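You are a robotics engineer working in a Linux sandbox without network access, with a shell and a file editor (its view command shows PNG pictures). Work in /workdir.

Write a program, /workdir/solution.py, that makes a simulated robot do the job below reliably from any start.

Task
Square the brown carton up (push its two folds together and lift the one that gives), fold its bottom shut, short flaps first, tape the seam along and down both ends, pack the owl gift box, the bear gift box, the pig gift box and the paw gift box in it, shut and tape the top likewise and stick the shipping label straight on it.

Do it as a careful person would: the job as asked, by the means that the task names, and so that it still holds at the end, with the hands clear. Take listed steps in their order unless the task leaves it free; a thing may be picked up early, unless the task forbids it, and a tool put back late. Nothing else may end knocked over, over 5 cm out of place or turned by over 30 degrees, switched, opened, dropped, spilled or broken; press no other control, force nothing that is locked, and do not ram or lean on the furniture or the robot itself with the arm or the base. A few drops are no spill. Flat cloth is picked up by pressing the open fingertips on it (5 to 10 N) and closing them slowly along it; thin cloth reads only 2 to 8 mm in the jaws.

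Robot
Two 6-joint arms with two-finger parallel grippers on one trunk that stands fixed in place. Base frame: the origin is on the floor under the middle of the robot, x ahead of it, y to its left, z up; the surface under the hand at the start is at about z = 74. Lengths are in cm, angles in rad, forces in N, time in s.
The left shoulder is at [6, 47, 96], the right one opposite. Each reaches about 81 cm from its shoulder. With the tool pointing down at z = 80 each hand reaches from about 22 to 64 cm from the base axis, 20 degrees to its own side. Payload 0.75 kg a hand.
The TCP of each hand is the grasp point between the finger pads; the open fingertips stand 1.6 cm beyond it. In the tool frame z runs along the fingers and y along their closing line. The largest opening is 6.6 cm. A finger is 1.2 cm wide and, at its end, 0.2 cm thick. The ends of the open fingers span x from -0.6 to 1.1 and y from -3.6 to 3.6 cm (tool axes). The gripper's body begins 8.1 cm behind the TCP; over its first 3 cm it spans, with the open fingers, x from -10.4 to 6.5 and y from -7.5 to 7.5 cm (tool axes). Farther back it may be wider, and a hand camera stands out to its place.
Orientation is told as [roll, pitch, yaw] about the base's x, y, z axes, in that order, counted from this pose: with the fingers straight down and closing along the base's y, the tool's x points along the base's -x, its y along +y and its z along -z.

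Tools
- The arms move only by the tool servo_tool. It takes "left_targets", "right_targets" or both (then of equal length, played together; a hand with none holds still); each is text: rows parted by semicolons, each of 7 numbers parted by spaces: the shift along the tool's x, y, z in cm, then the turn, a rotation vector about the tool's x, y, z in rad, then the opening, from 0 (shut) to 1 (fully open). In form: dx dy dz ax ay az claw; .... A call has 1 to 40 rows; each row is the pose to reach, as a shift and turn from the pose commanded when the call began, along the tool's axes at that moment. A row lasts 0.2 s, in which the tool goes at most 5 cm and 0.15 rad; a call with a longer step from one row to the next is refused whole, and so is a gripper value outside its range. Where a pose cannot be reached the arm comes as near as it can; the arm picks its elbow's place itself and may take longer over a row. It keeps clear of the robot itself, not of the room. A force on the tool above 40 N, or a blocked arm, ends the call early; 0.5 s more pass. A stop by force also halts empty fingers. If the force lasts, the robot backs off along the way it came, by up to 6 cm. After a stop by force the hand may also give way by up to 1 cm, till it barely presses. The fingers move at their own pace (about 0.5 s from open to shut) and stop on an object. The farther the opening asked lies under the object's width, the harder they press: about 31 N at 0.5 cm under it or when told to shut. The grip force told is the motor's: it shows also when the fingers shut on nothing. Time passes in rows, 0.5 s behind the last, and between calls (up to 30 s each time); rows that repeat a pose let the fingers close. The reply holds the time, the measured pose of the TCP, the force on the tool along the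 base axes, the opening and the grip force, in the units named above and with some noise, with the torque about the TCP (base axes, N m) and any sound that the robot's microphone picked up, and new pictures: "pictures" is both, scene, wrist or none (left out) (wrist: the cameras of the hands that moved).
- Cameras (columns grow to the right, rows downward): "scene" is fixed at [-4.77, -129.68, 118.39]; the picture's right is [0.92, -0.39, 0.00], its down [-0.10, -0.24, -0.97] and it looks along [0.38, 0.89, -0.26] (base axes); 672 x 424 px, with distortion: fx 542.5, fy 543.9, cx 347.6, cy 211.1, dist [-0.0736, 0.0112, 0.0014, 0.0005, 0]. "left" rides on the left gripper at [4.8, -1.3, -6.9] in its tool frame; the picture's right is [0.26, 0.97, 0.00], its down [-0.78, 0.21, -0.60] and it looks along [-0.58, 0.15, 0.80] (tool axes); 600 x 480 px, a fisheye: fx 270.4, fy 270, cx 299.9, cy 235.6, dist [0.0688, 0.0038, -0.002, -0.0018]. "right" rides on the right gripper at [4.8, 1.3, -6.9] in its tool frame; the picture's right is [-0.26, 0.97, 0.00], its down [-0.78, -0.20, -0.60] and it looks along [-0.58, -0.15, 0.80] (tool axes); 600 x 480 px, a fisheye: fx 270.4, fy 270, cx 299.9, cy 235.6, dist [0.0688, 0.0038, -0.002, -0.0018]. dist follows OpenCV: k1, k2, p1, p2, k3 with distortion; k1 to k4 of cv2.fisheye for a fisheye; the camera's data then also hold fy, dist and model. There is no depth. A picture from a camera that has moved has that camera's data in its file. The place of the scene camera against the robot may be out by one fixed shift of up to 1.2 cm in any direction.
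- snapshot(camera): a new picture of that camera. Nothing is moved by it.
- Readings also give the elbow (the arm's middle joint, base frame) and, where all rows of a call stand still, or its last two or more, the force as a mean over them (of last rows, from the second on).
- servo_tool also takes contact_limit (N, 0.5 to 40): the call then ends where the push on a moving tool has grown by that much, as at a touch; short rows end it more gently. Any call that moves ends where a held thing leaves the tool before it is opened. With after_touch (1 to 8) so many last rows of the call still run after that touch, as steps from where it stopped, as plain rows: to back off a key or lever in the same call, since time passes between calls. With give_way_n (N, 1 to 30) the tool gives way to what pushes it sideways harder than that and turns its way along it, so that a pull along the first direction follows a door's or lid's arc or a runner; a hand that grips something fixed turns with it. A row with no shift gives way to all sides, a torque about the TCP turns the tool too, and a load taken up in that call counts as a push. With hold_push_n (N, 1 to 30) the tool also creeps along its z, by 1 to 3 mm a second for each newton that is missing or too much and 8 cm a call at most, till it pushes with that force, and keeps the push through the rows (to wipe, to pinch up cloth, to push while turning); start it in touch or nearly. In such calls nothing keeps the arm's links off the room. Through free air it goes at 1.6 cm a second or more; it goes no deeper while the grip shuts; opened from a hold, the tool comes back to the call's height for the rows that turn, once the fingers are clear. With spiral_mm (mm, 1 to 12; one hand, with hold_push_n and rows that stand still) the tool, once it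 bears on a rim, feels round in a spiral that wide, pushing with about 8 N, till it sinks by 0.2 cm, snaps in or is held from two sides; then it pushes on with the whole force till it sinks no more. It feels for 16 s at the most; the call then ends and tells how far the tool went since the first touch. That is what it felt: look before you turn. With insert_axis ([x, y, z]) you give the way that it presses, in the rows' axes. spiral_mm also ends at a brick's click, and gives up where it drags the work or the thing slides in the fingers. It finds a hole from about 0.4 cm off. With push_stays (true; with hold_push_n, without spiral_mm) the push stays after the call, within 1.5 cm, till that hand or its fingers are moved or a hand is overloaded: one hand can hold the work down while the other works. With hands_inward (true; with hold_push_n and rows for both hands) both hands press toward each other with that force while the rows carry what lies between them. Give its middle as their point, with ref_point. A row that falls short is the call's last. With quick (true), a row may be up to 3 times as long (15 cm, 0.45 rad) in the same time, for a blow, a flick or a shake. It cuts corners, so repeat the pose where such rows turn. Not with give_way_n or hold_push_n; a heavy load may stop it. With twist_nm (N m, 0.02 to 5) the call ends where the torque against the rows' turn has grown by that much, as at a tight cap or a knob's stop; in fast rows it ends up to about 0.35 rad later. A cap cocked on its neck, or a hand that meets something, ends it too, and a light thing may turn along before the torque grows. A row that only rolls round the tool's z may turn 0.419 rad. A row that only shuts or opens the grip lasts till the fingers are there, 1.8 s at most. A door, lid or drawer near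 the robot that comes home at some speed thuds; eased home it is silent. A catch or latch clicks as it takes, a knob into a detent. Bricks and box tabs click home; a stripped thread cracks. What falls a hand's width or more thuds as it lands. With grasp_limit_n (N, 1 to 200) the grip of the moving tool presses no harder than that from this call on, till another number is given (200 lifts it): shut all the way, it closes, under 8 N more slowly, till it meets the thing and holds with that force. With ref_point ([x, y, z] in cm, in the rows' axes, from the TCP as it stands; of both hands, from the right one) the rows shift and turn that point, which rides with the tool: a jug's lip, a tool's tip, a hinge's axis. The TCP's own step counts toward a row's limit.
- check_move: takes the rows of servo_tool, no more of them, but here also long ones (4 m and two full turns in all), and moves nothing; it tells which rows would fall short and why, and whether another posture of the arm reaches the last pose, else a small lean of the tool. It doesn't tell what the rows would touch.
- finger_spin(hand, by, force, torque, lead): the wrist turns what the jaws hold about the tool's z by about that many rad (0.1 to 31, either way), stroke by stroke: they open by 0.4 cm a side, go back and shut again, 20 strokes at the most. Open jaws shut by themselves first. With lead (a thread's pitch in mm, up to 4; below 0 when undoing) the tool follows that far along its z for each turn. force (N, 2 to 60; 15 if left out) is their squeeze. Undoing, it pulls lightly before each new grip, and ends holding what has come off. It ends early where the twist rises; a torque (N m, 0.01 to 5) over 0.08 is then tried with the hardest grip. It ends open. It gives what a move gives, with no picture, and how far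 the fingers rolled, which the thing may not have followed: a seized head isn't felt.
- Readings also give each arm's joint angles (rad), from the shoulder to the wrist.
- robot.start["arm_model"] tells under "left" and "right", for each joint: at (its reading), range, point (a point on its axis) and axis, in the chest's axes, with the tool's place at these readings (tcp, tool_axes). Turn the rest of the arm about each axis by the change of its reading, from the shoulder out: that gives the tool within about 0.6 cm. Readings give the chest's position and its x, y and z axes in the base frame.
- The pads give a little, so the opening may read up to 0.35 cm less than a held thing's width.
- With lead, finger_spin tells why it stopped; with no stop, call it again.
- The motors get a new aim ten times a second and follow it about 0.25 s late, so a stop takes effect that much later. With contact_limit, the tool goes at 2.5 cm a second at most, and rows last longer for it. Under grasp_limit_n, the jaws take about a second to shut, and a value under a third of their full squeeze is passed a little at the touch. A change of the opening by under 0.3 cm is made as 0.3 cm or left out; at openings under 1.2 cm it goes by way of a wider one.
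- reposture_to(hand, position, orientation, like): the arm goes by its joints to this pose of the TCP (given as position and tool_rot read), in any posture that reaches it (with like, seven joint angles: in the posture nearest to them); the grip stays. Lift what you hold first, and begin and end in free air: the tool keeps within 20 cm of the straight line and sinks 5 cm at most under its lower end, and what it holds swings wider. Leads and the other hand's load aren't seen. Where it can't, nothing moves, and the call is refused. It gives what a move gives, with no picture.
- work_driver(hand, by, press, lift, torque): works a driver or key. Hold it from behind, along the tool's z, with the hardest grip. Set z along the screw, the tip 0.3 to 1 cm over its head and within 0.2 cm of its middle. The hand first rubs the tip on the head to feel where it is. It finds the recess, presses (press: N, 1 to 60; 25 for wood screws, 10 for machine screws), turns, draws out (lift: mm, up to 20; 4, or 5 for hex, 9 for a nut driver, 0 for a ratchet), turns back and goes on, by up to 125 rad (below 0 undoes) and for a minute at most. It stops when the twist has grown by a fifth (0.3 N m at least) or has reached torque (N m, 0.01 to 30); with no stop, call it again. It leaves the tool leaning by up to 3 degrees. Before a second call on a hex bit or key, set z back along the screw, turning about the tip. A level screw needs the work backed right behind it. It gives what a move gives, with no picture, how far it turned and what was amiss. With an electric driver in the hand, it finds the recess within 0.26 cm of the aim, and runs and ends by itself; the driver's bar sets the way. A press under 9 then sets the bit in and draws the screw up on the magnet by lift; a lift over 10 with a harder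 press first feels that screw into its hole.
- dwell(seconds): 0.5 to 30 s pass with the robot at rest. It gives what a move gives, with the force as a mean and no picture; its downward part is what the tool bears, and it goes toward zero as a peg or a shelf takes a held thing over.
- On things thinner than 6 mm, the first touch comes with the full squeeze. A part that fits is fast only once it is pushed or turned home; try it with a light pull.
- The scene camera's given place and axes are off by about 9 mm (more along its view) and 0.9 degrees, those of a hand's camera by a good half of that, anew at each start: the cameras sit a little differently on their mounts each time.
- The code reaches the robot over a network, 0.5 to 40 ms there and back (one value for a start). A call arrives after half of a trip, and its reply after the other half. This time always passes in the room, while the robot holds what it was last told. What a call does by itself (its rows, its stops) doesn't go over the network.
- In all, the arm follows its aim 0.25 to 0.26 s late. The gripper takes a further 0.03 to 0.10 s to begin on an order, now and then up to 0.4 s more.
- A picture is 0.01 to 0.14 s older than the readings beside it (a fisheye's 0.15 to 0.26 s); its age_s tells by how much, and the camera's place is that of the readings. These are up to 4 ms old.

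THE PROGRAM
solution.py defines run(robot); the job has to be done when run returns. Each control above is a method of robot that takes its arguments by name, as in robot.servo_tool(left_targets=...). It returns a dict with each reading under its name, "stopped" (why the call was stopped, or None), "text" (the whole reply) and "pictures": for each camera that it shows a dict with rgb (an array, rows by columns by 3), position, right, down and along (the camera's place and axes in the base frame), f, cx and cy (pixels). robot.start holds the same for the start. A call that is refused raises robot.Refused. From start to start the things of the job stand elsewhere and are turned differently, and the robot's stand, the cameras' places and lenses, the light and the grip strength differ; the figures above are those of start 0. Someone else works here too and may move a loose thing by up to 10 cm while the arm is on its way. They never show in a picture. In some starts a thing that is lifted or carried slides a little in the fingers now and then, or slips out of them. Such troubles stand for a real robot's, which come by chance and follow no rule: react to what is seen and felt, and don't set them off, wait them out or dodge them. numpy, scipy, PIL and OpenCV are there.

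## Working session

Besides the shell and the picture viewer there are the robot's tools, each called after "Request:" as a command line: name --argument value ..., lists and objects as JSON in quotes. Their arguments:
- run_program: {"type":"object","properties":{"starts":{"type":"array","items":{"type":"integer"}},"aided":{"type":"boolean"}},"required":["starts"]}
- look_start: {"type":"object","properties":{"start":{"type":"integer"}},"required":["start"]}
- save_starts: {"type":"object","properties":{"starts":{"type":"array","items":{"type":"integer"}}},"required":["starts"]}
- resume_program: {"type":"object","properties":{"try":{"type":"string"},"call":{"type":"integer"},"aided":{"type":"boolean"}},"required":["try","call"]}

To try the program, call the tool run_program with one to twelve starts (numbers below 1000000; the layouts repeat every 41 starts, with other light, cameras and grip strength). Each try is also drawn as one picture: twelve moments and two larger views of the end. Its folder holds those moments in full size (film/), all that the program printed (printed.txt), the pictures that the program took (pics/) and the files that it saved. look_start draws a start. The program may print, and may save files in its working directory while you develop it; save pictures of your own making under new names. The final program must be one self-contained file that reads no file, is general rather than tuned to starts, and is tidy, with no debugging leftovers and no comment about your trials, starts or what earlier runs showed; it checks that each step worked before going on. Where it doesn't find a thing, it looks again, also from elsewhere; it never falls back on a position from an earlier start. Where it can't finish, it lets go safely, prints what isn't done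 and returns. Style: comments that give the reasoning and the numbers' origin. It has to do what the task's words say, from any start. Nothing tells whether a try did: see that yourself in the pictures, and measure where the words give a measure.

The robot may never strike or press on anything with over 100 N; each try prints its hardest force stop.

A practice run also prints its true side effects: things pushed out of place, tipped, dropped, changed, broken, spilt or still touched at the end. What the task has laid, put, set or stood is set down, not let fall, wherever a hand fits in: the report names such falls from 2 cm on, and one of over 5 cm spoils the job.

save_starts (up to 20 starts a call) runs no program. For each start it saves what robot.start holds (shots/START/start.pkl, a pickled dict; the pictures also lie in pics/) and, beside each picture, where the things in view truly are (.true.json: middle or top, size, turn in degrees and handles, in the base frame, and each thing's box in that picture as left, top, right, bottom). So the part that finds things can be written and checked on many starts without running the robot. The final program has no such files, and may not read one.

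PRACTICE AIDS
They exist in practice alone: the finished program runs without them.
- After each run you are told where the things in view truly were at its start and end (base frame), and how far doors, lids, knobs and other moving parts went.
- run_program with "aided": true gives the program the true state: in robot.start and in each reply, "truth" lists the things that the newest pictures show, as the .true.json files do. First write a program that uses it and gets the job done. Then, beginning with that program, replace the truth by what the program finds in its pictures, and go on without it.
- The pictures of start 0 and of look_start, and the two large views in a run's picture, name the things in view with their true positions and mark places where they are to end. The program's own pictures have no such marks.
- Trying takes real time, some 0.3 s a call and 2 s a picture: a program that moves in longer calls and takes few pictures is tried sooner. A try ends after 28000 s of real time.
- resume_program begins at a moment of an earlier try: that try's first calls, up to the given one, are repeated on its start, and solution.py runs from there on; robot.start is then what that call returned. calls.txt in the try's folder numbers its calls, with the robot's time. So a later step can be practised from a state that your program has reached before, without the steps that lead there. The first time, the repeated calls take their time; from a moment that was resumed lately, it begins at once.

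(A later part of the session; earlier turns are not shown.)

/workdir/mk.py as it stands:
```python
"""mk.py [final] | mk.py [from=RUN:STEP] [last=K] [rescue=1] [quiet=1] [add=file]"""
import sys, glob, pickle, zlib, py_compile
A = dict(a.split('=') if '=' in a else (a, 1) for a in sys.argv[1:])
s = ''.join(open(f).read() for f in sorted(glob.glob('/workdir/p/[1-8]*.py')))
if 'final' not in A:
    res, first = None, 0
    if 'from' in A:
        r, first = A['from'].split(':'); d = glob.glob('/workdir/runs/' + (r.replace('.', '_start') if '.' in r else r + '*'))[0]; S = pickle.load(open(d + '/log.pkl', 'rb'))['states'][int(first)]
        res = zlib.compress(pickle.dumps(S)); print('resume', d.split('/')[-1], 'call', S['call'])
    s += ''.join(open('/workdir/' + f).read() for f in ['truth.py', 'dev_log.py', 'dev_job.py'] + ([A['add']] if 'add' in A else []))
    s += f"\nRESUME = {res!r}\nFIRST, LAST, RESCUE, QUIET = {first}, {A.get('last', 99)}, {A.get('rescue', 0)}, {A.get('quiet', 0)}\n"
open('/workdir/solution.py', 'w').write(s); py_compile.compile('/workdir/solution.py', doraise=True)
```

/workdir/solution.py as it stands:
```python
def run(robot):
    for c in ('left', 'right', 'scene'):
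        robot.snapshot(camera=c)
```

```bash
cd /workdir && sed -n 330,570p p/80_job.py
```

```text
            rig.glide({RIGHT: [rig.right.aim @ inv(plan.path[-2]) @ plan.path[-1]]})

    def take_gun(self):
        rig = self.rig
        if self.gun_home:
            self.right_gun()
        expect(self.eyes.find('gun', RIGHT, 24, 80).upright, 'the gun does not lie on its proper side')
        plan, = self.approach('gun', partial(plan_take_gun, self.scene), 0.8)
        rig.move({RIGHT: plan.path[1:]}, 6)
        expect(1.4 < rig.grip(RIGHT, 0) < 2.6, 'the handle is not in the fingers')
        self.gun_home = self.gun_home or self.things['gun']
        self.carry(RIGHT, 'gun', partial(self.put_gun_back, inv(self.things['gun'].pose) @ rig.right.now))
        rig.move({RIGHT: [at(z=8) @ rig.right.aim]})

    def put_gun_back(self, first_grip, side):
        """Nose first; then the handle is lowered, and swivels back in the fingers."""
        def way(grip):
            share, nose = np.linspace(1, 0, 7), at(24.3, 0, -Gun.HEIGHT)
            swivel = max(to_steps(first_grip @ inv(grip))[4], 0)
            return self.gun_home.pose @ nose @ ry(share * swivel) @ inv(nose) @ blend(first_grip, grip, share)

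        rig, hand = self.rig, self.rig.hands[side]
        rig.travel(side, at(z=5) @ way(hand.load.grip)[0])
        rig.move({side: way(self.see_load(side, 'scene'))}, 6)
        self.release(side, 0.8, self.gun_home)
        self.gun_home = None
        rig.glide({side: [at(z=13) @ hand.aim]})

    def return_gun(self):
        if self.gun_home and RIGHT not in self.held:
            self.take_gun()
        if self.gun_home:
            self.held[RIGHT].put_down()

    def tape(self):
        rig = self.rig
        self.take_gun()
        holds = plan_hold(self.scene, self.carton)
        rig.travel(LEFT, holds[0].path[0], 1.0)
        expect(self.eyes.glance('carton', LEFT, 'scene'), 'the carton is not seen')
        holds = plan_hold(self.scene, self.carton)
        rig.move({LEFT: holds[0].path[:1]})
        rig.press(LEFT, holds[0].path[1], HOLD_DOWN, 1.2)
        self.carton, self.unsure = self.carton.with_flaps(range(4), 90), LONG
        self.eyes.glance('carton', LEFT, 'scene')
        frame = self.carton.pose
        rig.travel(RIGHT, frame @ gun_at(*TAPE_START[0, :3]) @ self.see_load(RIGHT, 'scene'))
        grip = self.see_load(RIGHT, 'scene')

        def roll(keys, speed=3):
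            """The left hand pushes back, so that the carton doesn't slide."""
            along = np.outer(keys[:, 3], frame[:3, 0])
            rig.move({LEFT: [Push(rig.left.aim, HOLD_DOWN - 0.6 * force) for force in along],
                      RIGHT: list(map(Push, frame @ gun_at(*keys.T[:3]) @ grip, along + keys[:, 4:] * Z))}, speed)

        roll(TAPE_START, 4)
        roll(TAPE_UP)
        rig.move({LEFT: [rig.left.aim, at(z=5) @ rig.left.aim]})
        rig.left.claw = 0
        rig.move({LEFT: holds[1].path[:1]})
        rig.press(LEFT, holds[1].path[1], HOLD_DOWN)
        roll(TAPE_ON)
        rig.heard = ''
        for key in TAPE_CUT:
            if 'snap' not in rig.heard:
                roll(key[None], 4)
        roll(TAPE_OFF, 8)
        rig.glide({LEFT: [rig.left.aim, holds[1].path[0]]})
        rig.rest(LEFT)
        self.unsure = ()
        self.attempt('put the gun back', self.return_gun)
        if not (self.eyes.sees_tape(RIGHT, -1) and self.eyes.sees_tape(LEFT, 1)):
            self.unsure = LONG
            raise Trouble('the tape has not stuck all along')

    # ---- Turning over and packing

    def turn_over(self):
        """A long flap that the carton stands on locks the short ones if it leans in by only 2
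        degrees. So the left hand sways the carton on them while the right finger creeps in."""
        rig = self.rig
        if self.carton.floored:  # it slipped out on the way
            return self.stand_up()
        left, right = self.approach('carton', lambda carton: [
            plan_steady(self.scene, carton), plan_turn_over(self.scene, carton, self.packing)], 0, 0.45)
        along, across = self.carton.pose[:3, :2].T
        pinned = rig.press(LEFT, left.path[1], -12 * Z)
        rig.glide({RIGHT: right.path[1:2]})
        rig.move({LEFT: [Push(at(*y * across) @ pinned, -12 * Z) for y in (0, *(-0.6, 0.6) * 6, 0)],
                  RIGHT: [*blend(*right.path[1:3], np.linspace(0.15, 0.7, 13)), Push(right.path[2], 5 * along)]}, 1.3)
        self.pinch(RIGHT)
        rig.move({RIGHT: right.path[2:3], LEFT: [pinned, left.path[0]]})
        rig.rest(LEFT)
        rig.move({RIGHT: right.path[3:-2]})
        self.release(RIGHT, 0.45, self.packing.with_flaps(SHORT + LONG, 0))
        # The inner finger is wedged between two flaps by now, and would take the carton along.
        self.slide(LEFT, self.packing, leaving={RIGHT: right.path[-2:]})

    def open_top(self):
        self.lead_to(self.packing)
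        for pair in (LONG, SHORT):
            self.splay(pair, SPLAYED[pair[0]])

    def pack(self, name):
        rig, side, hand = self.rig, self.packer, self.rig.hands[self.packer]
        self.lead_to(self.packing, 3)
        self.take_gift(name, side, self.carton)
        for _ in range(2):
            rig.travel(side, plan_pack(self.scene, self.carton, name, side, hand.load.grip).path[0])
            self.see_load(side)
            # The box hides much of the carton, so this look only tells whether that was moved.
            before = self.carton
            if self.eyes.glance('carton', side, 'scene') and near(before.pose, self.carton.pose, 1.2, 5):
                self.carton = before
        plan = plan_pack(self.scene, self.carton, name, side, hand.load.grip)
        expect(plan.room > -0.5, f'the hand does not get into the carton with the {name} box')
        rig.move({side: [*plan.path[:-1], at(z=-0.2) @ plan.path[-1]]}, 5)
        goal = self.carton.pose @ at(*slot(name)) @ rz(plan.choice.turn)
        self.release(side, min((hand.width + 1) / JAW, 1), self.held[side].thing.but(pose=goal))
        rig.glide({side: plan.path[-2::-1]}, 6)
        if not self.eyes.glance(name, side):
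            self.eyes.find(name, side, 24, 85)
        expect(apart(self.things[name].pose, goal)[0] < 1.5, f'the {name} box is not in its place')
        del self.things[name]

    # ---- The label

    def take_label(self):
        """It is too thin to be felt in the fingers, so a look at the feeder has to tell."""
        rig = self.rig
        self.eyes.find('feeder', LEFT, 20)
        self.drag(lambda: choose_labelling_spot(self.scene, self.carton))
        plan, = self.approach('feeder', partial(plan_take_label, self.scene), 0.5)
        rig.glide({LEFT: plan.path[1:2]}, 6)
        rig.move({LEFT: plan.path[2:3]}, 3)
        rig.grip(LEFT, 0)
        rig.move({LEFT: plan.path[3:]}, 4)
        expect(not self.eyes.sees_paint('feeder', LEFT), 'the label has stayed on the feeder')
        rig.left.hold(Label, label_grip(plan.choice))

    def lay_label(self):
        """The right fingertips pin the label down, since its glue clings to the left ones."""
        rig, eyes = self.rig, self.eyes
        plan = plan_lay_label(self.scene, self.carton, rig.left.load.grip)
        rig.travel(LEFT, plan.path[0])
        eyes.aim(RIGHT, Label(rig.left.now @ inv(rig.left.load.grip)).middle, 24, 70)
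        grip = eyes.grip_on(LEFT, 'label', Label(None), RIGHT)
        eyes.glance('carton', RIGHT, 'scene')
        plan = plan_lay_label(self.scene, self.carton, grip)
        label = Label(label_spot(self.carton, plan.choice))
        rig.travel(LEFT, plan.path[0])
        rig.move({LEFT: plan.path[1:2]}, 3)
        pin = plan_pat(self.scene, label, [(0, 0)], plan.swept[1])
        rig.travel(RIGHT, pin.path[0], 0)
        rig.press(RIGHT, pin.path[1], PAT)
        self.things['label'], rig.left.load = label, Load()
        rig.grip(LEFT, 0.2)
        rig.glide({LEFT: plan.path[2:]}, 4)
        rig.glide({RIGHT: [rig.right.aim, pin.path[0]]})

    def pat_label(self):
        rig, spots = self.rig, lattice((-4.2, 0, 4.2), (-2.4, 2.4))
        plan, = self.approach('label', lambda label: plan_pat(self.scene, label, spots), 0)
        sunk = rig.press(RIGHT, plan.path[1], PAT) @ inv(plan.path[1])
        pats = [key for spot in sunk @ plan.path[1:]
                for key in (at(z=1.5) @ spot, spot, Push(spot, PAT), spot, at(z=1.5) @ spot)]
        rig.glide({RIGHT: [*pats[3:], at(z=6) @ pats[-1]]}, 5)
        self.eyes.find('label', RIGHT, 24, 80)
        self.eyes.glance('carton', RIGHT, 'scene')
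        lies = inv(self.carton.pose) @ self.things['label'].pose
        corners = np.abs(apply(lies, Label.outline[:, 0]))[:, :2]
        expect(abs(wrap(yaw(lies), 180)) < 8 and (corners < (LENGTH + BOARD, WIDTH + BOARD)).all(),
               'the label does not lie straight on the top')

    # ---- All of it

    def steps(self):
        def closing(end):
            return [(f'fold the short {end} flaps', self.fold_short),
                    (f'fold the long {end} flaps', self.fold_long), (f'tape the {end}', self.tape)]

        return [('find the things', self.eyes.survey), ('lay the work out', self.lay_out),
                ('make room', self.make_room), ('square the carton up', self.square_up),
                ('stand it up', self.stand_up), *closing('bottom'), ('turn it over', self.turn_over),
                ('open its top', self.open_top),
                *((f'pack the {name} gift box', partial(self.pack, name)) for name in SLOTS),
                *closing('top'), ('take the label', self.take_label),
                ('lay the label on', self.lay_label), ('press the label down', self.pat_label),
                ('put the gun back', self.return_gun)]

    def let_go(self):
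        """Takes the hands out of a step that went wrong, puts down what they hold, and looks at
        what the step may have left in disorder."""
        rig, fallen = self.rig, {}
        rig.wait(1.5)
        for side in (RIGHT, LEFT):
            held, hand = self.held.get(side), rig.hands[side]
            if held and hand.width < held.width / 2:
                shapes = held.thing.but(pose=hand.now @ inv(hand.load.grip)).fallen()
                fallen[held.name] = side, 34, 75, shapes[1:]
                self.release(side, 1.0, shapes[0])
            if side not in self.held or held.name != 'carton':
                with suppress(*self.troubles):
                    rig.back_off(side)
        for held in list(self.held.values()):
            held.put_down()
        for name, search in fallen.items():
            self.eyes.find(name, *search)
        if self.unsure:
            self.eyes.find('carton', LEFT, or_else=[self.carton.with_flaps(self.unsure, angles)
                                                    for angles in lattice(*[(-40, -10, 20, 55, 90)] * 2)])
        self.unsure = ()

    def attempt(self, title, step):
        for _ in range(6):
            try:
                step()
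                return True
            except self.troubles as trouble:
                print(f'Could not {title}: {trouble}')
            with suppress(*self.troubles):
                self.let_go()
            if self.held:
                break
        return False


def run(robot):
    job = Job(robot)
    steps = job.steps()
    while steps and job.attempt(*steps[0]):
        del steps[0]
    if not job.held:
        job.attempt('take the hands away', partial(job.rig.rest, *SIDES))
    print('Not done: ' + '; '.join(title for title, _ in steps) if steps else 'Done.')
```

```bash
cd /workdir && cat p/40_rig.py && grep -n "TAPE_\|ON_WALL\|GUN_HANG" p/*.py | head -40
```

```text
# ==== Driving the arms ============================================================================
# The joints are springs with friction. Each is sent further than it is meant to go: by what its
# friction holds back, by what it sags, and by what a wanted push or a load bends it. The figures
# come from comparing commands with readings, in free air and pressing on the table.

FRICTION = vec(0.2, 0.63, 0.4, 0.3, 0.3, 0.3)
SAG = vec(0, 0.23, 0.11, 0, 0, 0)
STIFFNESS = vec(6000, 24000, 22000, 7800, 3700, 1040)  # N cm for each radian
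JAW = 6.6
REST = {side: at(30, -38 * MIRROR[side], 106) @ pointing(20 * MIRROR[side], 0) for side in SIDES}

# A waypoint with the force that the hand is to exert there.
Push = namedtuple('Push', 'pose force')
# What a hand carries, in the hand's frame; `contact` is the point with which it pushes.
Load = namedtuple('Load', 'bulk grip weight balance contact', defaults=[NOTHING, None, 0.0, 0 * Z, 0 * Z])


class Hand:
    """One hand: where it is meant to be (`aim`), was sent (`sent`) and is (`now`)."""

    def __init__(self, side, reply):
        self.side, self.load, self.faults = side, Load(), np.zeros(9)
        self.read(reply)
        self.claw = min(self.width / JAW, 1.0)
        self.halt()

    def read(self, reply):
        roll, pitch, turn = np.degrees(reply[self.side + '_tool_rot'])
        self.reading = at(*reply[self.side + '_position']) @ rz(turn) @ ry(pitch) @ rx(roll) @ DOWN @ TIP
        self.now = truly(self.side, self.reading, self.faults)
        self.width = reply[self.side + '_width']

    def correct(self, faults):
        self.faults = self.faults + faults
        now = truly(self.side, self.reading, self.faults)
        self.aim, self.now = now @ inv(self.now) @ self.aim, now

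    def halt(self):
        self.aim, self.sent = self.now, self.reading
        self.force, self.drag = 0 * Z, SAG / FRICTION

    @property
    def miss(self):
        return place((self.now - self.aim) @ at(*self.load.contact))

    def hold(self, thing, grip):
        self.load = Load(moved(inv(grip), thing.bulk), grip, thing.WEIGHT,
                         *apply(inv(grip), [thing.BALANCE, thing.CONTACT]))

    def trim(self, share):
        """Rows count from the robot's last command, which is never told. A hand that rests off
        its aim in free air shows that this lies elsewhere than thought."""
        self.sent = self.sent @ blend(at(), inv(self.aim) @ self.now, share)

    def bulk(self):
        return arm_bulk(self.side, posture(self.side, self.now)[0], self.claw, self.load.bulk)

    def commands(self, poses, forces):
        """What to send so that the hand passes through these poses with these forces."""
        joints = posture(self.side, at(*-self.faults[6:]) @ [self.aim, *poses])[0]
        drags = []
        for step in wrap(np.diff(joints, axis=0)):
            self.drag = np.clip(self.drag + step / 0.23, -1, 1)
            drags.append(self.drag)
        joints = joints[1:]
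        points = [self.load.contact, self.load.balance]
        nudged = tip_at(self.side, joints[:, None] + np.degrees(1e-4) * np.eye(6))
        levers = (apply(nudged, points) - apply(tip_at(self.side, joints), points)[:, None]) / 1e-4
        torques = np.einsum('njk,nk->nj', levers[:, :, 0], forces)
        torques += levers[:, :, 1, 2] * self.load.weight
        joints = joints - self.faults[:6] + FRICTION * drags - SAG + np.degrees(torques / STIFFNESS)
        return tip_at(self.side, np.clip(joints, JOINT_LOW, JOINT_HIGH))


class Rig:
    def __init__(self, robot, scene):
        self.robot, self.scene = robot, scene
        self.hands = {side: Hand(side, robot.start) for side in SIDES}
        self.left, self.right = self.hands.values()
        self.heard = ''
        self.random = np.random.default_rng(0)

    def take(self, reply):
        for hand in self.hands.values():
            hand.read(reply)
        self.heard += str(reply.get('heard', ''))
        return reply

    def wait(self, seconds):
        calls = int(np.ceil(seconds / 30))
        for _ in range(calls):
            self.take(self.robot.dwell(seconds=max(seconds / calls, 0.5)))

    def send(self, commands, **limits):
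        """Plays poses row by row. Tells whether a touch that was asked for ended them early."""
        for first in range(0, len(next(iter(commands.values()))), 40):
            rows = {}
            for side, poses in commands.items():
                hand, poses = self.hands[side], poses[first:first + 40]
                steps = to_steps(TIP @ inv(hand.sent) @ poses @ inv(TIP))
                rows[side + '_targets'] = '; '.join(
                    ' '.join('%.4f' % v for v in (*s[:3], *np.radians(s[3:]), hand.claw))
                    for s in steps)
                hand.sent = poses[-1]
            reply = self.take(self.robot.servo_tool(**rows, **limits))
            why = reply['stopped'] or next((key for key in reply if 'out of reach' in key), None)
            if why:
                touched = 'contact_limit' in limits and 'as much as was asked' in why
                for side in SIDES:
                    if side in commands or side + ' hand' in why:
                        self.hands[side].halt()
                expect(touched, why)
                return True
        return False

    def move(self, ways, speed=8.0, stay=0, **limits):
        """Takes the hands straight from waypoint to waypoint, in step with each other.

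        `ways` gives each hand its poses or pushes. A row lasts 0.2 s; in it a hand turns at most
        6.5 degrees and its push changes by at most 1.5 N, which bends the arm by up to 1.3 cm.
        """
        keys = {side: [Push(self.hands[side].aim, self.hands[side].force)]
                + [key if isinstance(key, Push) else Push(key, 0 * Z) for key in way]
                for side, way in ways.items()}
        poses, forces = ({side: [] for side in ways} for _ in range(2))
        for k in range(1, max(map(len, keys.values()))):
            legs = {side: (way[min(k, len(way)) - 1], way[min(k, len(way) - 1)])
                    for side, way in keys.items()}
            rows = max(max(*np.divide(apart(a.pose, b.pose), (0.2 * speed, min(0.7 * speed, 6.5))),
                           norm(b.force - a.force) / 1.5, 1) for a, b in legs.values())
            shares = np.linspace(0, 1, int(np.ceil(rows)) + 1)[1:]
            for side, (a, b) in legs.items():
                poses[side] += list(blend(a.pose, b.pose, shares))
                forces[side] += list(a.force + np.outer(shares, b.force - a.force))
        commands = {}
        for side in ways:
            hand = self.hands[side]
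            commands[side] = hand.commands(poses[side] + poses[side][-1:] * stay,
                                           np.array(forces[side] + forces[side][-1:] * stay))
            hand.aim, hand.force = keys[side][-1]
        # A trim, or friction that changes sides, may make a step too long for one row.
        legs = {side: list(zip([self.hands[side].sent, *way], way)) for side, way in commands.items()}
        rows = np.max([[np.divide(apart(*leg), (4.5, 8)) for leg in way] for way in legs.values()], (0, 2))
        return self.send({side: np.concatenate([blend(*leg, np.linspace(0, 1, int(n) + 2)[1:])
                                                for leg, n in zip(way, rows)])
                          for side, way in legs.items()}, **limits)

    def glide(self, ways, speed=8.0):
        """A move that ends in free air, where the hands can be trimmed."""
        self.move(ways, speed)
        for side in ways:
            hand = self.hands[side]
            if not near(hand.aim, hand.now, 1.5, 6):
                hand.trim(1)
                self.move({side: [hand.aim]})
            hand.trim(0.6)

    def grip(self, side, claw, force=200):
        """Opens or shuts the fingers and tells the width at which they stand."""
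        hand = self.hands[side]
        hand.claw = claw
        self.move({side: [Push(hand.aim, hand.force)]}, stay=3 if force == 200 else 7,
                  grasp_limit_n=force)
        return hand.width

    def press(self, side, pose, force, within=2.0):
        """Presses on a surface that is thought to lie at `pose`, and tells where it does lie.

        The arm is a spring, so the force is right only once the aim is where the hand is held.
        """
        hand, along, found = self.hands[side], force / norm(force), pose
        self.move({side: [Push(pose, hand.force if hand.force.any() else 0.3 * force), Push(pose, force)]}, 5)
        for _ in range(3):
            sunk = hand.miss @ along
            found = at(*sunk * along) @ found
            expect(apart(found, pose)[0] < within, f'the {side} hand met no surface where expected')
            self.move({side: [Push(found, force)]})
            if abs(hand.miss @ along) < 0.2:
                break
        return found

    def travel(self, side, goal, claw=None):
        """Takes a hand to a pose in free air, round whatever is in the way."""
        hand = self.hands[side]
        if claw is None or hand.load.grip is not None:
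            claw = hand.claw
        route = self.route(hand, goal, max(claw, hand.claw))
        hand.claw, poses = claw, []
        for first, last in zip(route, route[1:]):
            probe = tip_at(side, np.linspace(first, last, 21))
            rows = max(20 * np.max(np.transpose(apart(probe[:-1], probe[1:])) / (3.4, 6.3)),
                       np.abs(last - first).max() / 10)
            poses += list(tip_at(side, np.linspace(first, last, int(rows) + 2)[1:]))
        self.glide({side: poses}, 18)

    def route(self, hand, goal, claw):
        """Postures between which the joints can run evenly with 3 cm to spare, or near the two
        ends with as much as there is. Ways round are drawn at random, mostly with the arm raised."""
        side, load = hand.side, hand.load.bulk
        ends, span = posture(side, np.array([hand.aim, goal]))
        expect(joint_room(ends[1], span[1]) > -0.3, f'a pose is out of the {side} arm\'s reach')
        least_joint_room = min(*joint_room(ends, span), 3) - 0.5
        blocks, beside = self.scene.blocks(), self.hands[OTHER[side]].bulk()
        end_bulk = arm_bulk(side, ends, claw, load)

        def gaps(bulk):
            return np.concatenate([self.scene.gaps(bulk, blocks, bare=-1), gap_to_itself(bulk, load)[..., None] + 2,
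                                   gap_between(bulk, beside)[..., None] - 1], -1)

        def spare_at(joints):
            bulk, needed = arm_bulk(side, joints, claw, load), 3.0
            for end in end_bulk:
                gone = norm(bulk[..., :3] - end[:, :3]).max(-1, keepdims=True)
                needed = np.minimum(needed, gaps(end) + 0.15 * gone - 0.7)
            outward = apply(rz(-MIRROR[side] * joints[..., 0]) @ at(*-SHOULDER[side]) @ links(side, joints)[2], [0 * Z])
            return np.minimum(gaps(bulk) - needed, outward[..., 0] - 6).min(-1)

        def spare(routes, samples):
            return spare_at(np.linspace(routes[:, :-1], routes[:, 1:], samples)).min((0, 2))

        def low_route():
            """The even way, with each pose raised or lowered to be low, free and near the one before."""
            heights = np.arange(-40, 25, 2)
            joints, span = posture(side, at(z=heights) @ tip_at(side, np.linspace(*ends, 36))[1:-1, None])
            lack = np.maximum(least_joint_room - joint_room(joints, span), -spare_at(joints))
            routes, sums = ends[None, :1], 0
            for stage, costs in zip([*joints, ends[1:]], [*heights + 60 * np.maximum(lack + 1, 0) ** 2, 0]):
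                totals = sums + norm(stage[:, None] - routes[:, -1]) ** 2 / 6
                routes, sums = np.hstack([routes[totals.argmin(1)], stage[:, None]]), totals.min(1) + costs
            return routes[0]

        # A load is carried low, so that it doesn't fall far if it slips.
        if hand.load.weight and spare((route := low_route())[None], 4)[0] > -1.2:
            return route
        if spare(ends[None], 60)[0] >= 0:
            return ends
        nearest, most = None, -np.inf
        for spread in np.linspace(0.5, 2, 10):
            shares = np.sort(np.clip(self.random.uniform(-0.4, 1.4, (30, 2, 6)), 0, 1), 1)
            vias = ends[0] + shares * (ends[1] - ends[0])
            vias += spread * self.random.normal((0, -14, -6, 0, 0, 0), (6, 12, 14, 8, 12, 8), vias.shape)
            routes = np.insert(np.clip(vias, JOINT_LOW + 6, JOINT_HIGH - 6), [0, 2], ends, axis=1)
            lengths = norm(np.diff(routes, axis=1) * (2, 2, 1.5, 1, 1, 0.7)).sum(1)
            rough = spare(routes, 8)
            for i in np.argsort(lengths - 1000 * np.minimum(rough, 0))[:3]:
                fine = spare(routes[[i]], 40)[0]
                if fine >= 0:
                    return routes[i]
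                if fine > most:
                    nearest, most = routes[i], fine
        expect(most > -1.5, f'the {side} hand finds no free way')
        return nearest

    def back_off(self, side):
        """Out of whatever a hand was doing: back along its fingers, and up."""
        hand = self.hands[side]
        if hand.now[2, 3] < TABLE + 28:
            back = hand.now @ at(z=-5)
            self.move({side: [hand.now, back, at(z=8) @ back]}, 5)

    def rests(self, side):
        return near(self.hands[side].aim, REST[side], 3, 10)

    def rest(self, *sides):
        for side in sides:
            if not self.rests(side):
                self.travel(side, REST[side], 1.0)


p/70_plans.py:271:GUN_HANG, GUN_STOP = 43, 60
p/70_plans.py:287:    o = options(askew=(0, -4, 4, -8, 8, -12, 12), hang=GUN_HANG - vec(0, 7, 14))
p/70_plans.py:292:                      (o.askew / 10) ** 2 + ((o.hang - GUN_HANG) / 12) ** 2, enough=1)
p/70_plans.py:329:ON_WALL, ON_TOP, TAPE_DOWN = LENGTH + BOARD + 0.75, BOARD / 2 + 0.75, -4.5
p/70_plans.py:330:TAPE_START = vec((-15, -1, -30, 0, 0), (-ON_WALL - 2, TAPE_DOWN, -40, 0, 0),
p/70_plans.py:331:                 (-ON_WALL - 0.5, TAPE_DOWN, -40, 1, 0), (-ON_WALL, TAPE_DOWN, -40, 5.5, 0))
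p/70_plans.py:332:TAPE_UP = vec((-ON_WALL, -3, -38, 5.5, 4), (-ON_WALL, 0.2, -33, 5.5, 5), (-12.3, 1.4, -29, 3, 5),
p/70_plans.py:335:TAPE_ON = vec((5, ON_TOP, 15, 2, -13), (10, ON_TOP, 35, 2, -12), (12, ON_TOP, 40, 1, -9),
p/70_plans.py:337:              (ON_WALL, -1.7, 57, -5.5, 0), (ON_WALL, TAPE_DOWN, 62, -5.5, -1))
p/70_plans.py:338:TAPE_CUT = vec(*[(ON_WALL, TAPE_DOWN, tilt, -4, 0) for tilt in (48, 40, 32, 24)])
p/70_plans.py:339:TAPE_OFF = vec((17, TAPE_DOWN, 35, 0, 0), (16, 5, 10, 0, 0))
p/70_plans.py:356:    halves = np.vstack([TAPE_START, TAPE_UP]), np.vstack([TAPE_ON, TAPE_CUT, TAPE_OFF])
p/70_plans.py:492:    for hang in (GUN_HANG - 5, GUN_STOP):
p/80_job.py:376:        rig.travel(RIGHT, frame @ gun_at(*TAPE_START[0, :3]) @ self.see_load(RIGHT, 'scene'))
p/80_job.py:385:        roll(TAPE_START, 4)
p/80_job.py:386:        roll(TAPE_UP)
p/80_job.py:391:        roll(TAPE_ON)
p/80_job.py:393:        for key in TAPE_CUT:
p/80_job.py:396:        roll(TAPE_OFF, 8)
```

```bash
cd /workdir && sed -n 268,372p p/70_plans.py && grep -n "class Gun" -A42 p/30_things.py && cat tmp/q9.py
```

```text
# The nose-heavy gun may swivel in the fingers until its handle rests against the palm. So the
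# hand takes it leaning most of that way, and the carton is taped where both leans are in reach.
GUN_HANG, GUN_STOP = 43, 60


def gun_grip(hang):
    """The hand in the gun's frame: at the front of the handle, which is nearest to its balance,
    and with the camera toward the nose, so that the handle has room to swivel up."""
    return at(4.85) @ pointing(0, hang, 180) @ PAD


def gun_at(x, z, tilt, y=0.0):
    """The gun in the carton's frame, with its roller at x, y, z and its handle `tilt` ahead."""
    return at(x, y, z) @ ry(90 + tilt) @ rx(-90) @ at(*-Gun.ROLLER)


def plan_take_gun(scene, gun):
    """The wrist's end stop may be in the way; a grip a little askew just turns the gun."""
    o = options(askew=(0, -4, 4, -8, 8, -12, 12), hang=GUN_HANG - vec(0, 7, 14))
    paths = gun.pose @ at(4.85, 0, vec(13, 5, 0)) @ rz(o.askew) @ at(-4.85) @ gun_grip(o.hang)
    scene = scene.without('gun')
    scene.bare = np.maximum(scene.bare, 3)  # there is no other grip, whatever lies near
    return scene.best(RIGHT, paths, 0.8, scene.blocks(), o,
                      (o.askew / 10) ** 2 + ((o.hang - GUN_HANG) / 12) ** 2, enough=1)


def plan_right_gun(scene, gun, home):
    """A fallen gun is led over the table by its handle, as far toward its place as the arm can.
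    One that stands is rolled until it tips onto its proper side; one on the wrong side, until it
    stands. Where there is no room to roll it, it is only fetched."""
    rolled = 90 * round(atan2(gun.pose[2, 1], gun.pose[2, 2]) / 90)
    wanted = {0: 0, 90: -48, -90: 48}.get(rolled, 82)
    share, hub = np.linspace(0, 1, 6), place(gun.pose @ at(*Gun.HUB))
    way, turn = place(home.pose @ at(*Gun.HUB)) - hub, wrap(yaw(home.pose) - yaw(gun.pose))
    o = options(shift=(1, 0.5, 0), out=(0, 8), turn=(turn, turn / 2, 0, -35, 35), rolling=list({0, wanted}),
                x=(2.5, -2.5), lean=vec(0, -20, 20, -40, 40) - 30 * gun.pose[2, 0],
                tilt=(0, -15, 15, -30, 30), roll=(0, 180))
    level = at(*hub) @ rz(yaw(gun.pose))
    track = (at((way[0] * o.shift + o.out) * share, way[1] * o.shift * share) @ level
             @ rz(o.turn * share) @ rx(o.rolling * share) @ inv(level) @ gun.pose)
    rims = np.vstack([Gun.rims[:, 0], Gun.plate[:, 0], Gun.ROLLER + lattice([0], [-1.25], (-2.4, 2.4))])
    lowest = apply(track, rims)[..., 2].min(-1)
    track = at(z=lowest[:, :1] - lowest) @ track
    paths = track @ at(o.x) @ rx(o.tilt * (1 - share) - rolled) @ pointing(0, o.lean, o.roll) @ PAD
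    paths = chain(paths[:, :1] @ at(z=-9), paths, at(z=1.5) @ paths[:, -1:] @ at(z=-7))
    scene = scene.without('gun')
    scene.bare = np.maximum(scene.bare, 1.5 + scene.bare / 5)  # it has to be fetched, whatever lies near
    gaps = np.delete(scene.gaps(moved(track, Gun.bulk), scene.blocks()), 1, -1)
    cost = ((norm(way) * (1 - o.shift) + o.out) / 5 + (wrap(turn - o.turn) / 35) ** 2
            + 20 * (o.rolling != wanted) + np.abs(o.lean) / 30 + (o.tilt / 12) ** 2 - o.x / 5)
    cost = cost[:, 0] + 10 * np.maximum(np.minimum(gaps[:, :1], 0) - gaps, 0).max((1, 2))
    frames = chain(track[:, :1], track, track[:, -1:])
    head = [part._replace(pose=frames @ part.pose) for part in Gun.parts[1:]]
    return scene.best(RIGHT, paths, 0.9, scene.blocks() + head, o, cost, enough=1.5)


# The roller's way: x, z, the gun's tilt, and the push along x and z. The roller's radius is 1.25,
# and the gun gives by 0.5 in the fingers. Tape sticks under about 4 N and takes as much to unwind.
# The roller goes wide of both corners, because it would catch in the step between the flaps and
# the wall; the tape is drawn taut over them.
ON_WALL, ON_TOP, TAPE_DOWN = LENGTH + BOARD + 0.75, BOARD / 2 + 0.75, -4.5
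TAPE_START = vec((-15, -1, -30, 0, 0), (-ON_WALL - 2, TAPE_DOWN, -40, 0, 0),
                 (-ON_WALL - 0.5, TAPE_DOWN, -40, 1, 0), (-ON_WALL, TAPE_DOWN, -40, 5.5, 0))
TAPE_UP = vec((-ON_WALL, -3, -38, 5.5, 4), (-ON_WALL, 0.2, -33, 5.5, 5), (-12.3, 1.4, -29, 3, 5),
              (-11.7, 1.9, -24, 2, 3), (-10.8, 1.4, -15, 2, -3), (-10.5, ON_TOP, -8, 1, -12),
              (-3, ON_TOP, 0, 2, -13))
TAPE_ON = vec((5, ON_TOP, 15, 2, -13), (10, ON_TOP, 35, 2, -12), (12, ON_TOP, 40, 1, -9),
              (13, 1.4, 43, 0, -4), (14.3, 0.9, 47, 0, 0), (14.3, -1.7, 52, 0, 0),
              (ON_WALL, -1.7, 57, -5.5, 0), (ON_WALL, TAPE_DOWN, 62, -5.5, -1))
TAPE_CUT = vec(*[(ON_WALL, TAPE_DOWN, tilt, -4, 0) for tilt in (48, 40, 32, 24)])
TAPE_OFF = vec((17, TAPE_DOWN, 35, 0, 0), (16, 5, 10, 0, 0))


def plan_hold(scene, carton):
    """The left hand's two holds: open, with a finger on each long flap and its camera looking
    along the seam; and, once the tape holds the flaps, shut and beside the gun's way."""
    shut = carton.with_flaps(range(4), 90)
    blocks = scene.blocks('carton', 'gun') + worked_on(shut.blocks(), 5)
    o = options(azimuth=(150, 160, 170, 180), lean=(28, 35, 42, 48))
    paths = carton.pose @ at(6, 0, vec(10, 0.3)) @ pointing(o.azimuth, o.lean)
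    both = scene.best(LEFT, paths, 1, blocks, o, ((o.azimuth - 170) / 25) ** 2 + ((o.lean - 35) / 15) ** 2)
    o = options(azimuth=(95, 110, 125, 140), lean=(40, 47), x=(1, 3))
    paths = carton.pose @ at(o.x, -5.8, vec(5, 0.4)) @ pointing(o.azimuth, o.lean)
    return both, scene.best(LEFT, paths, 0, blocks, o, ((o.azimuth - 110) / 25) ** 2 + o.x / 5 - o.lean / 50 + 1)


def plan_tape(scene, carton, grip, holds):
    halves = np.vstack([TAPE_START, TAPE_UP]), np.vstack([TAPE_ON, TAPE_CUT, TAPE_OFF])
    path = carton.pose @ gun_at(*np.vstack(halves).T[:3]) @ grip
    beside = np.repeat([hold.swept[-1] for hold in holds], [len(half) for half in halves], 0)
    return scene.best(RIGHT, path[None], 0.3, scene.blocks('carton', 'gun'), options(only=[0]),
                      load=moved(inv(grip), Gun.bulk), beside=beside, enough=1.5)


# ---- Turning over

def plan_steady(scene, carton):
    """The left fingertips on the taped end, to pin the carton while the right ones push in."""
    o = options(azimuth=range(140, 260, 20), lean=(10, 20, 30, 40), x=(1, 3))
    paths = carton.pose @ at(o.x, 5.5, vec(8, 0.4)) @ pointing(o.azimuth, o.lean)
    return scene.best(LEFT, paths, 0, scene.blocks('carton'), o, (o.lean / 40) ** 2 + o.x / 5)


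def plan_turn_over(scene, carton, goal):
128:class Gun(Thing):
129-    """The tape gun. Its frame is at the middle of the handle, with x toward the nose and z along
130-    the roll's axis, which is upright while it lies on the table."""
131-    HEIGHT, WEIGHT, PERIOD, CLEAR, SURE = 2.9, 4.0, 360, 0.7, 1.1
132-    BALANCE, HUB = vec(11, 1.5, 0), vec(12.7, 2.47, 0)
133-    CONTACT = ROLLER = vec(23.45, -3.3, 0)
134-    # On either side, on its handle's end and its roller, or anyhow on its roll.
135-    rests = [*at(z=vec(HEIGHT, 2.1, 1.7)) @ ry(vec(0, -4, -7)) @ rx(vec(0, 180, 90)),
136-             *at(HUB[0], 0, 5.3) @ ry(np.linspace(-21, 48, 7)) @ rx(-90) @ at(*-HUB)]
137-    parts = [Block(at(0.28), vec(6.15, 1.0, 1.45)), Block(at(21, -1), vec(4.0, 3.6, 2.7)),
138-             Block(at(*HUB), vec(5.1, 2.7, 2.6)), Block(at(*HUB), vec(2.7, 5.1, 2.6))]
139-    rims = outline_of(*faces_of(parts[0], 1.0), circle(HUB + 2.7 * Z, 3.55),
140-                      circle(HUB + 2.4 * Z, 5.3), circle(HUB - 2.4 * Z, 5.3))
141-    plate = dashed(vec((5.45, -1.65, 0), (5.45, 3.95, 0), (15.8, 3.95, 0), (23.85, -3, 0),
142-                       (23.25, -4, 0), (19, -2.85, 0)) - HEIGHT * Z, 1.0)
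143-    tape = rectangle(at(20.5, 1.8) @ rz(-47.5) @ rx(90), 5.7, 2.4)
144-    bulk = np.vstack([balls(lattice((-4.5, -1, 2.5), [0], [0]), 1.9),
145-                      balls(HUB + place(rz(np.arange(0, 360, 60)) @ at(3)), 3.0),
146-                      balls([(19.5, -1, 0), (22.5, -2.3, 0), (22.5, 0.5, 0)], 2.7)])
147-
148-    @property
149-    def capsized(self):
150-        """Then it shows the metal plate that it should lie on, which hides most of the roll."""
151-        return self.pose[2, 2] < -0.7
152-
153-    @property
154-    def painted(self):
155-        return [self.parts[0], Block(at(*self.HUB + 2.7 * Z), vec(2.8, 2.8, 0))][:1 if self.capsized else 2]
156-
157-    @property
158-    def outline(self):
159-        x, y, _ = self.rims[:, 0].T
160-        if self.capsized:
161-            return np.vstack([self.rims[(x < 5.4) | (y > 4)], self.plate])
162-        return self.rims if self.upright else np.vstack([self.rims, self.plate, self.tape])
163-
164-
165-# The carton: half its inner length and width, its walls' height from crease to crease, the length
166-# of a flap, and the board's thickness.
167-LENGTH, WIDTH, WALL, FLAP, BOARD = 11.0, 8.0, 10.1, 8.0, 0.35
168-DEPTH = WALL / 2 + FLAP  # from the middle of a wall to the end of its flap
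169-SHORT, LONG = (0, 1), (2, 3)  # the flaps at +x and -x, and at -y and +y
170-
exec(open('d2.py').read())
def tr(r,t0,t1):
    L=pickle.load(open(rdir(r)+'/log.pkl','rb'))
    g=[l for l in L['looks'] if l['kind']=='grip' and l['t']<=t0+.5][-1]; c=[l for l in L['looks'] if l['name']=='carton' and l['t']<=t0][-1]
    F=thaw(c['after']).pose; P=inv(g['tip'])@thaw(g['after']).pose@at(*Gun.ROLLER); R=F[:3,:3].T
    print(r,'hang',to_steps(inv(gun_grip(0))@inv(thaw(g['after']).pose)@g['tip']).round(1))
    for rep,h in L['calls']:
        if t0<rep['t']<=t1:
            a,n,f=h[RIGHT]; A,N=inv(F)@a@P,inv(F)@n@P
            print(' ',round(rep['t']),'aim',place(A).round(1),'now',place(N).round(1),'tilt %.0f/%.0f'%tuple(atan2(-X[0,0],-X[2,0]) for X in (A,N)),'F',(R@f).round()[[0,2]],'felt',-(R@rep['right_wrist_force']).round()[[0,2]],rep['right_width'],rep.get('heard') or '')
for a in eval(sys.argv[1]): tr(*a)
```

```bash
cd /workdir && python3 mk.py last=0 && ls runs | tail -12
```

```text
099_start58
100_start59
101_start59
102_start10
102_start14
102_start15
102_start16
102_start19
102_start20
102_start21
102_start8
103_start19
```

Request:
run_program --starts '[16]' --aided true

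```text
start 16: the program ran to its end; ended at 150 s after 76 calls; force stops 0; side effects: none; picture: runs/104_start16/film.png
truly, at the start (base frame, cm): brown carton middle [40.6, -7.4, 74.2], turned -103.0 degrees; owl gift box middle [35.8, 28.1, 76.1], turned -113.0 degrees; brown carton inside top [36.3, -6.4, 82.3], turned -103.0 degrees; bear gift box middle [26.8, 28.5, 75.6], turned -78.0 degrees; pig gift box middle [41.0, 12.7, 75.7], turned -110.0 degrees; paw gift box middle [31.7, 13.2, 75.4], turned -90.0 degrees; shipping label middle [48.9, 24.8, 81.5], turned -59.0 degrees; label feeder middle [51.1, 26.2, 77.7], turned -59.0 degrees; brown carton left bottom flap middle [32.8, -2.5, 74.8], turned to 0.0 degrees (shut 90.0, open 0.0); brown carton front bottom flap middle [31.7, -5.4, 74.2], turned to 0.0 degrees (shut 90.0, open 0.0); brown carton back bottom flap middle [28.1, -20.9, 75.1], turned to 0.0 degrees (shut 90.0, open 0.0); brown carton left wall middle [41.3, -4.5, 74.8], turned to 2.0 degrees (shut 90.0, open 0.0); brown carton right bottom flap middle [27.8, -23.9, 74.5], turned to -0.0 degrees (shut 90.0, open 0.0); brown carton back wall middle [37.0, -23.0, 75.1], turned to 178.0 degrees (shut 90.0, open 0.0); brown carton right wall middle [36.3, -26.0, 74.5], turned to 2.0 degrees (shut 90.0, open 0.0); brown carton left top flap middle [49.8, -6.5, 74.8], turned to 0.0 degrees (shut 90.0, open 0.0)
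truly, at the end (base frame, cm): brown carton middle [40.6, -7.4, 74.2], turned -103.0 degrees; owl gift box middle [35.8, 28.1, 76.1], turned -113.0 degrees; brown carton inside top [36.3, -6.4, 82.3], turned -103.0 degrees; bear gift box middle [26.8, 28.5, 75.6], turned -78.0 degrees; pig gift box middle [41.0, 12.7, 75.7], turned -110.0 degrees; paw gift box middle [31.7, 13.2, 75.4], turned -90.0 degrees; shipping label middle [48.9, 24.8, 81.5], turned -59.0 degrees; brown carton right wall middle [36.3, -26.0, 74.5], turned to 2.0 degrees (shut 90.0, open 0.0); brown carton right bottom flap middle [27.8, -23.9, 74.5], turned to -0.0 degrees (shut 90.0, open 0.0); brown carton back wall middle [37.0, -23.0, 75.1], turned to 178.0 degrees (shut 90.0, open 0.0); brown carton back bottom flap middle [28.1, -20.9, 75.1], turned to 0.0 degrees (shut 90.0, open 0.0); brown carton right top flap middle [44.8, -27.9, 74.5], turned to -0.0 degrees (shut 90.0, open 0.0); brown carton back top flap middle [45.9, -25.1, 75.1], turned to 0.0 degrees (shut 90.0, open 0.0); label feeder middle [51.1, 26.2, 77.7], turned -59.0 degrees; red tape gun middle [50.6, -44.0, 76.9], turned 6.0 degrees; little owl middle [31.5, 61.0, 75.9], turned -90.0 degrees
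truly, parts that move: brown carton left bottom flap turns from 90 (shut) to 0 (open) degrees: 0 at the start, 0 to 0 on the way, 0 at the end; brown carton front bottom flap turns from 90 (shut) to 0 (open) degrees: 0 at the start, 0 to 0 on the way, 0 at the end; brown carton back bottom flap turns from 90 (shut) to 0 (open) degrees: 0 at the start, 0 to 0 on the way, 0 at the end; brown carton left wall turns from 90 (shut) to 0 (open) degrees: 2 at the start, 2 to 2 on the way, 2 at the end; brown carton right bottom flap turns from 90 (shut) to 0 (open) degrees: -0 at the start, -0 to -0 on the way, -0 at the end; brown carton back wall turns from 90 (shut) to 0 (open) degrees: 178 at the start, 178 to 178 on the way, 178 at the end; brown carton right wall turns from 90 (shut) to 0 (open) degrees: 2 at the start, 2 to 2 on the way, 2 at the end; brown carton left top flap turns from 90 (shut) to 0 (open) degrees: 0 at the start, 0 to 0 on the way, 0 at the end
Done.
```

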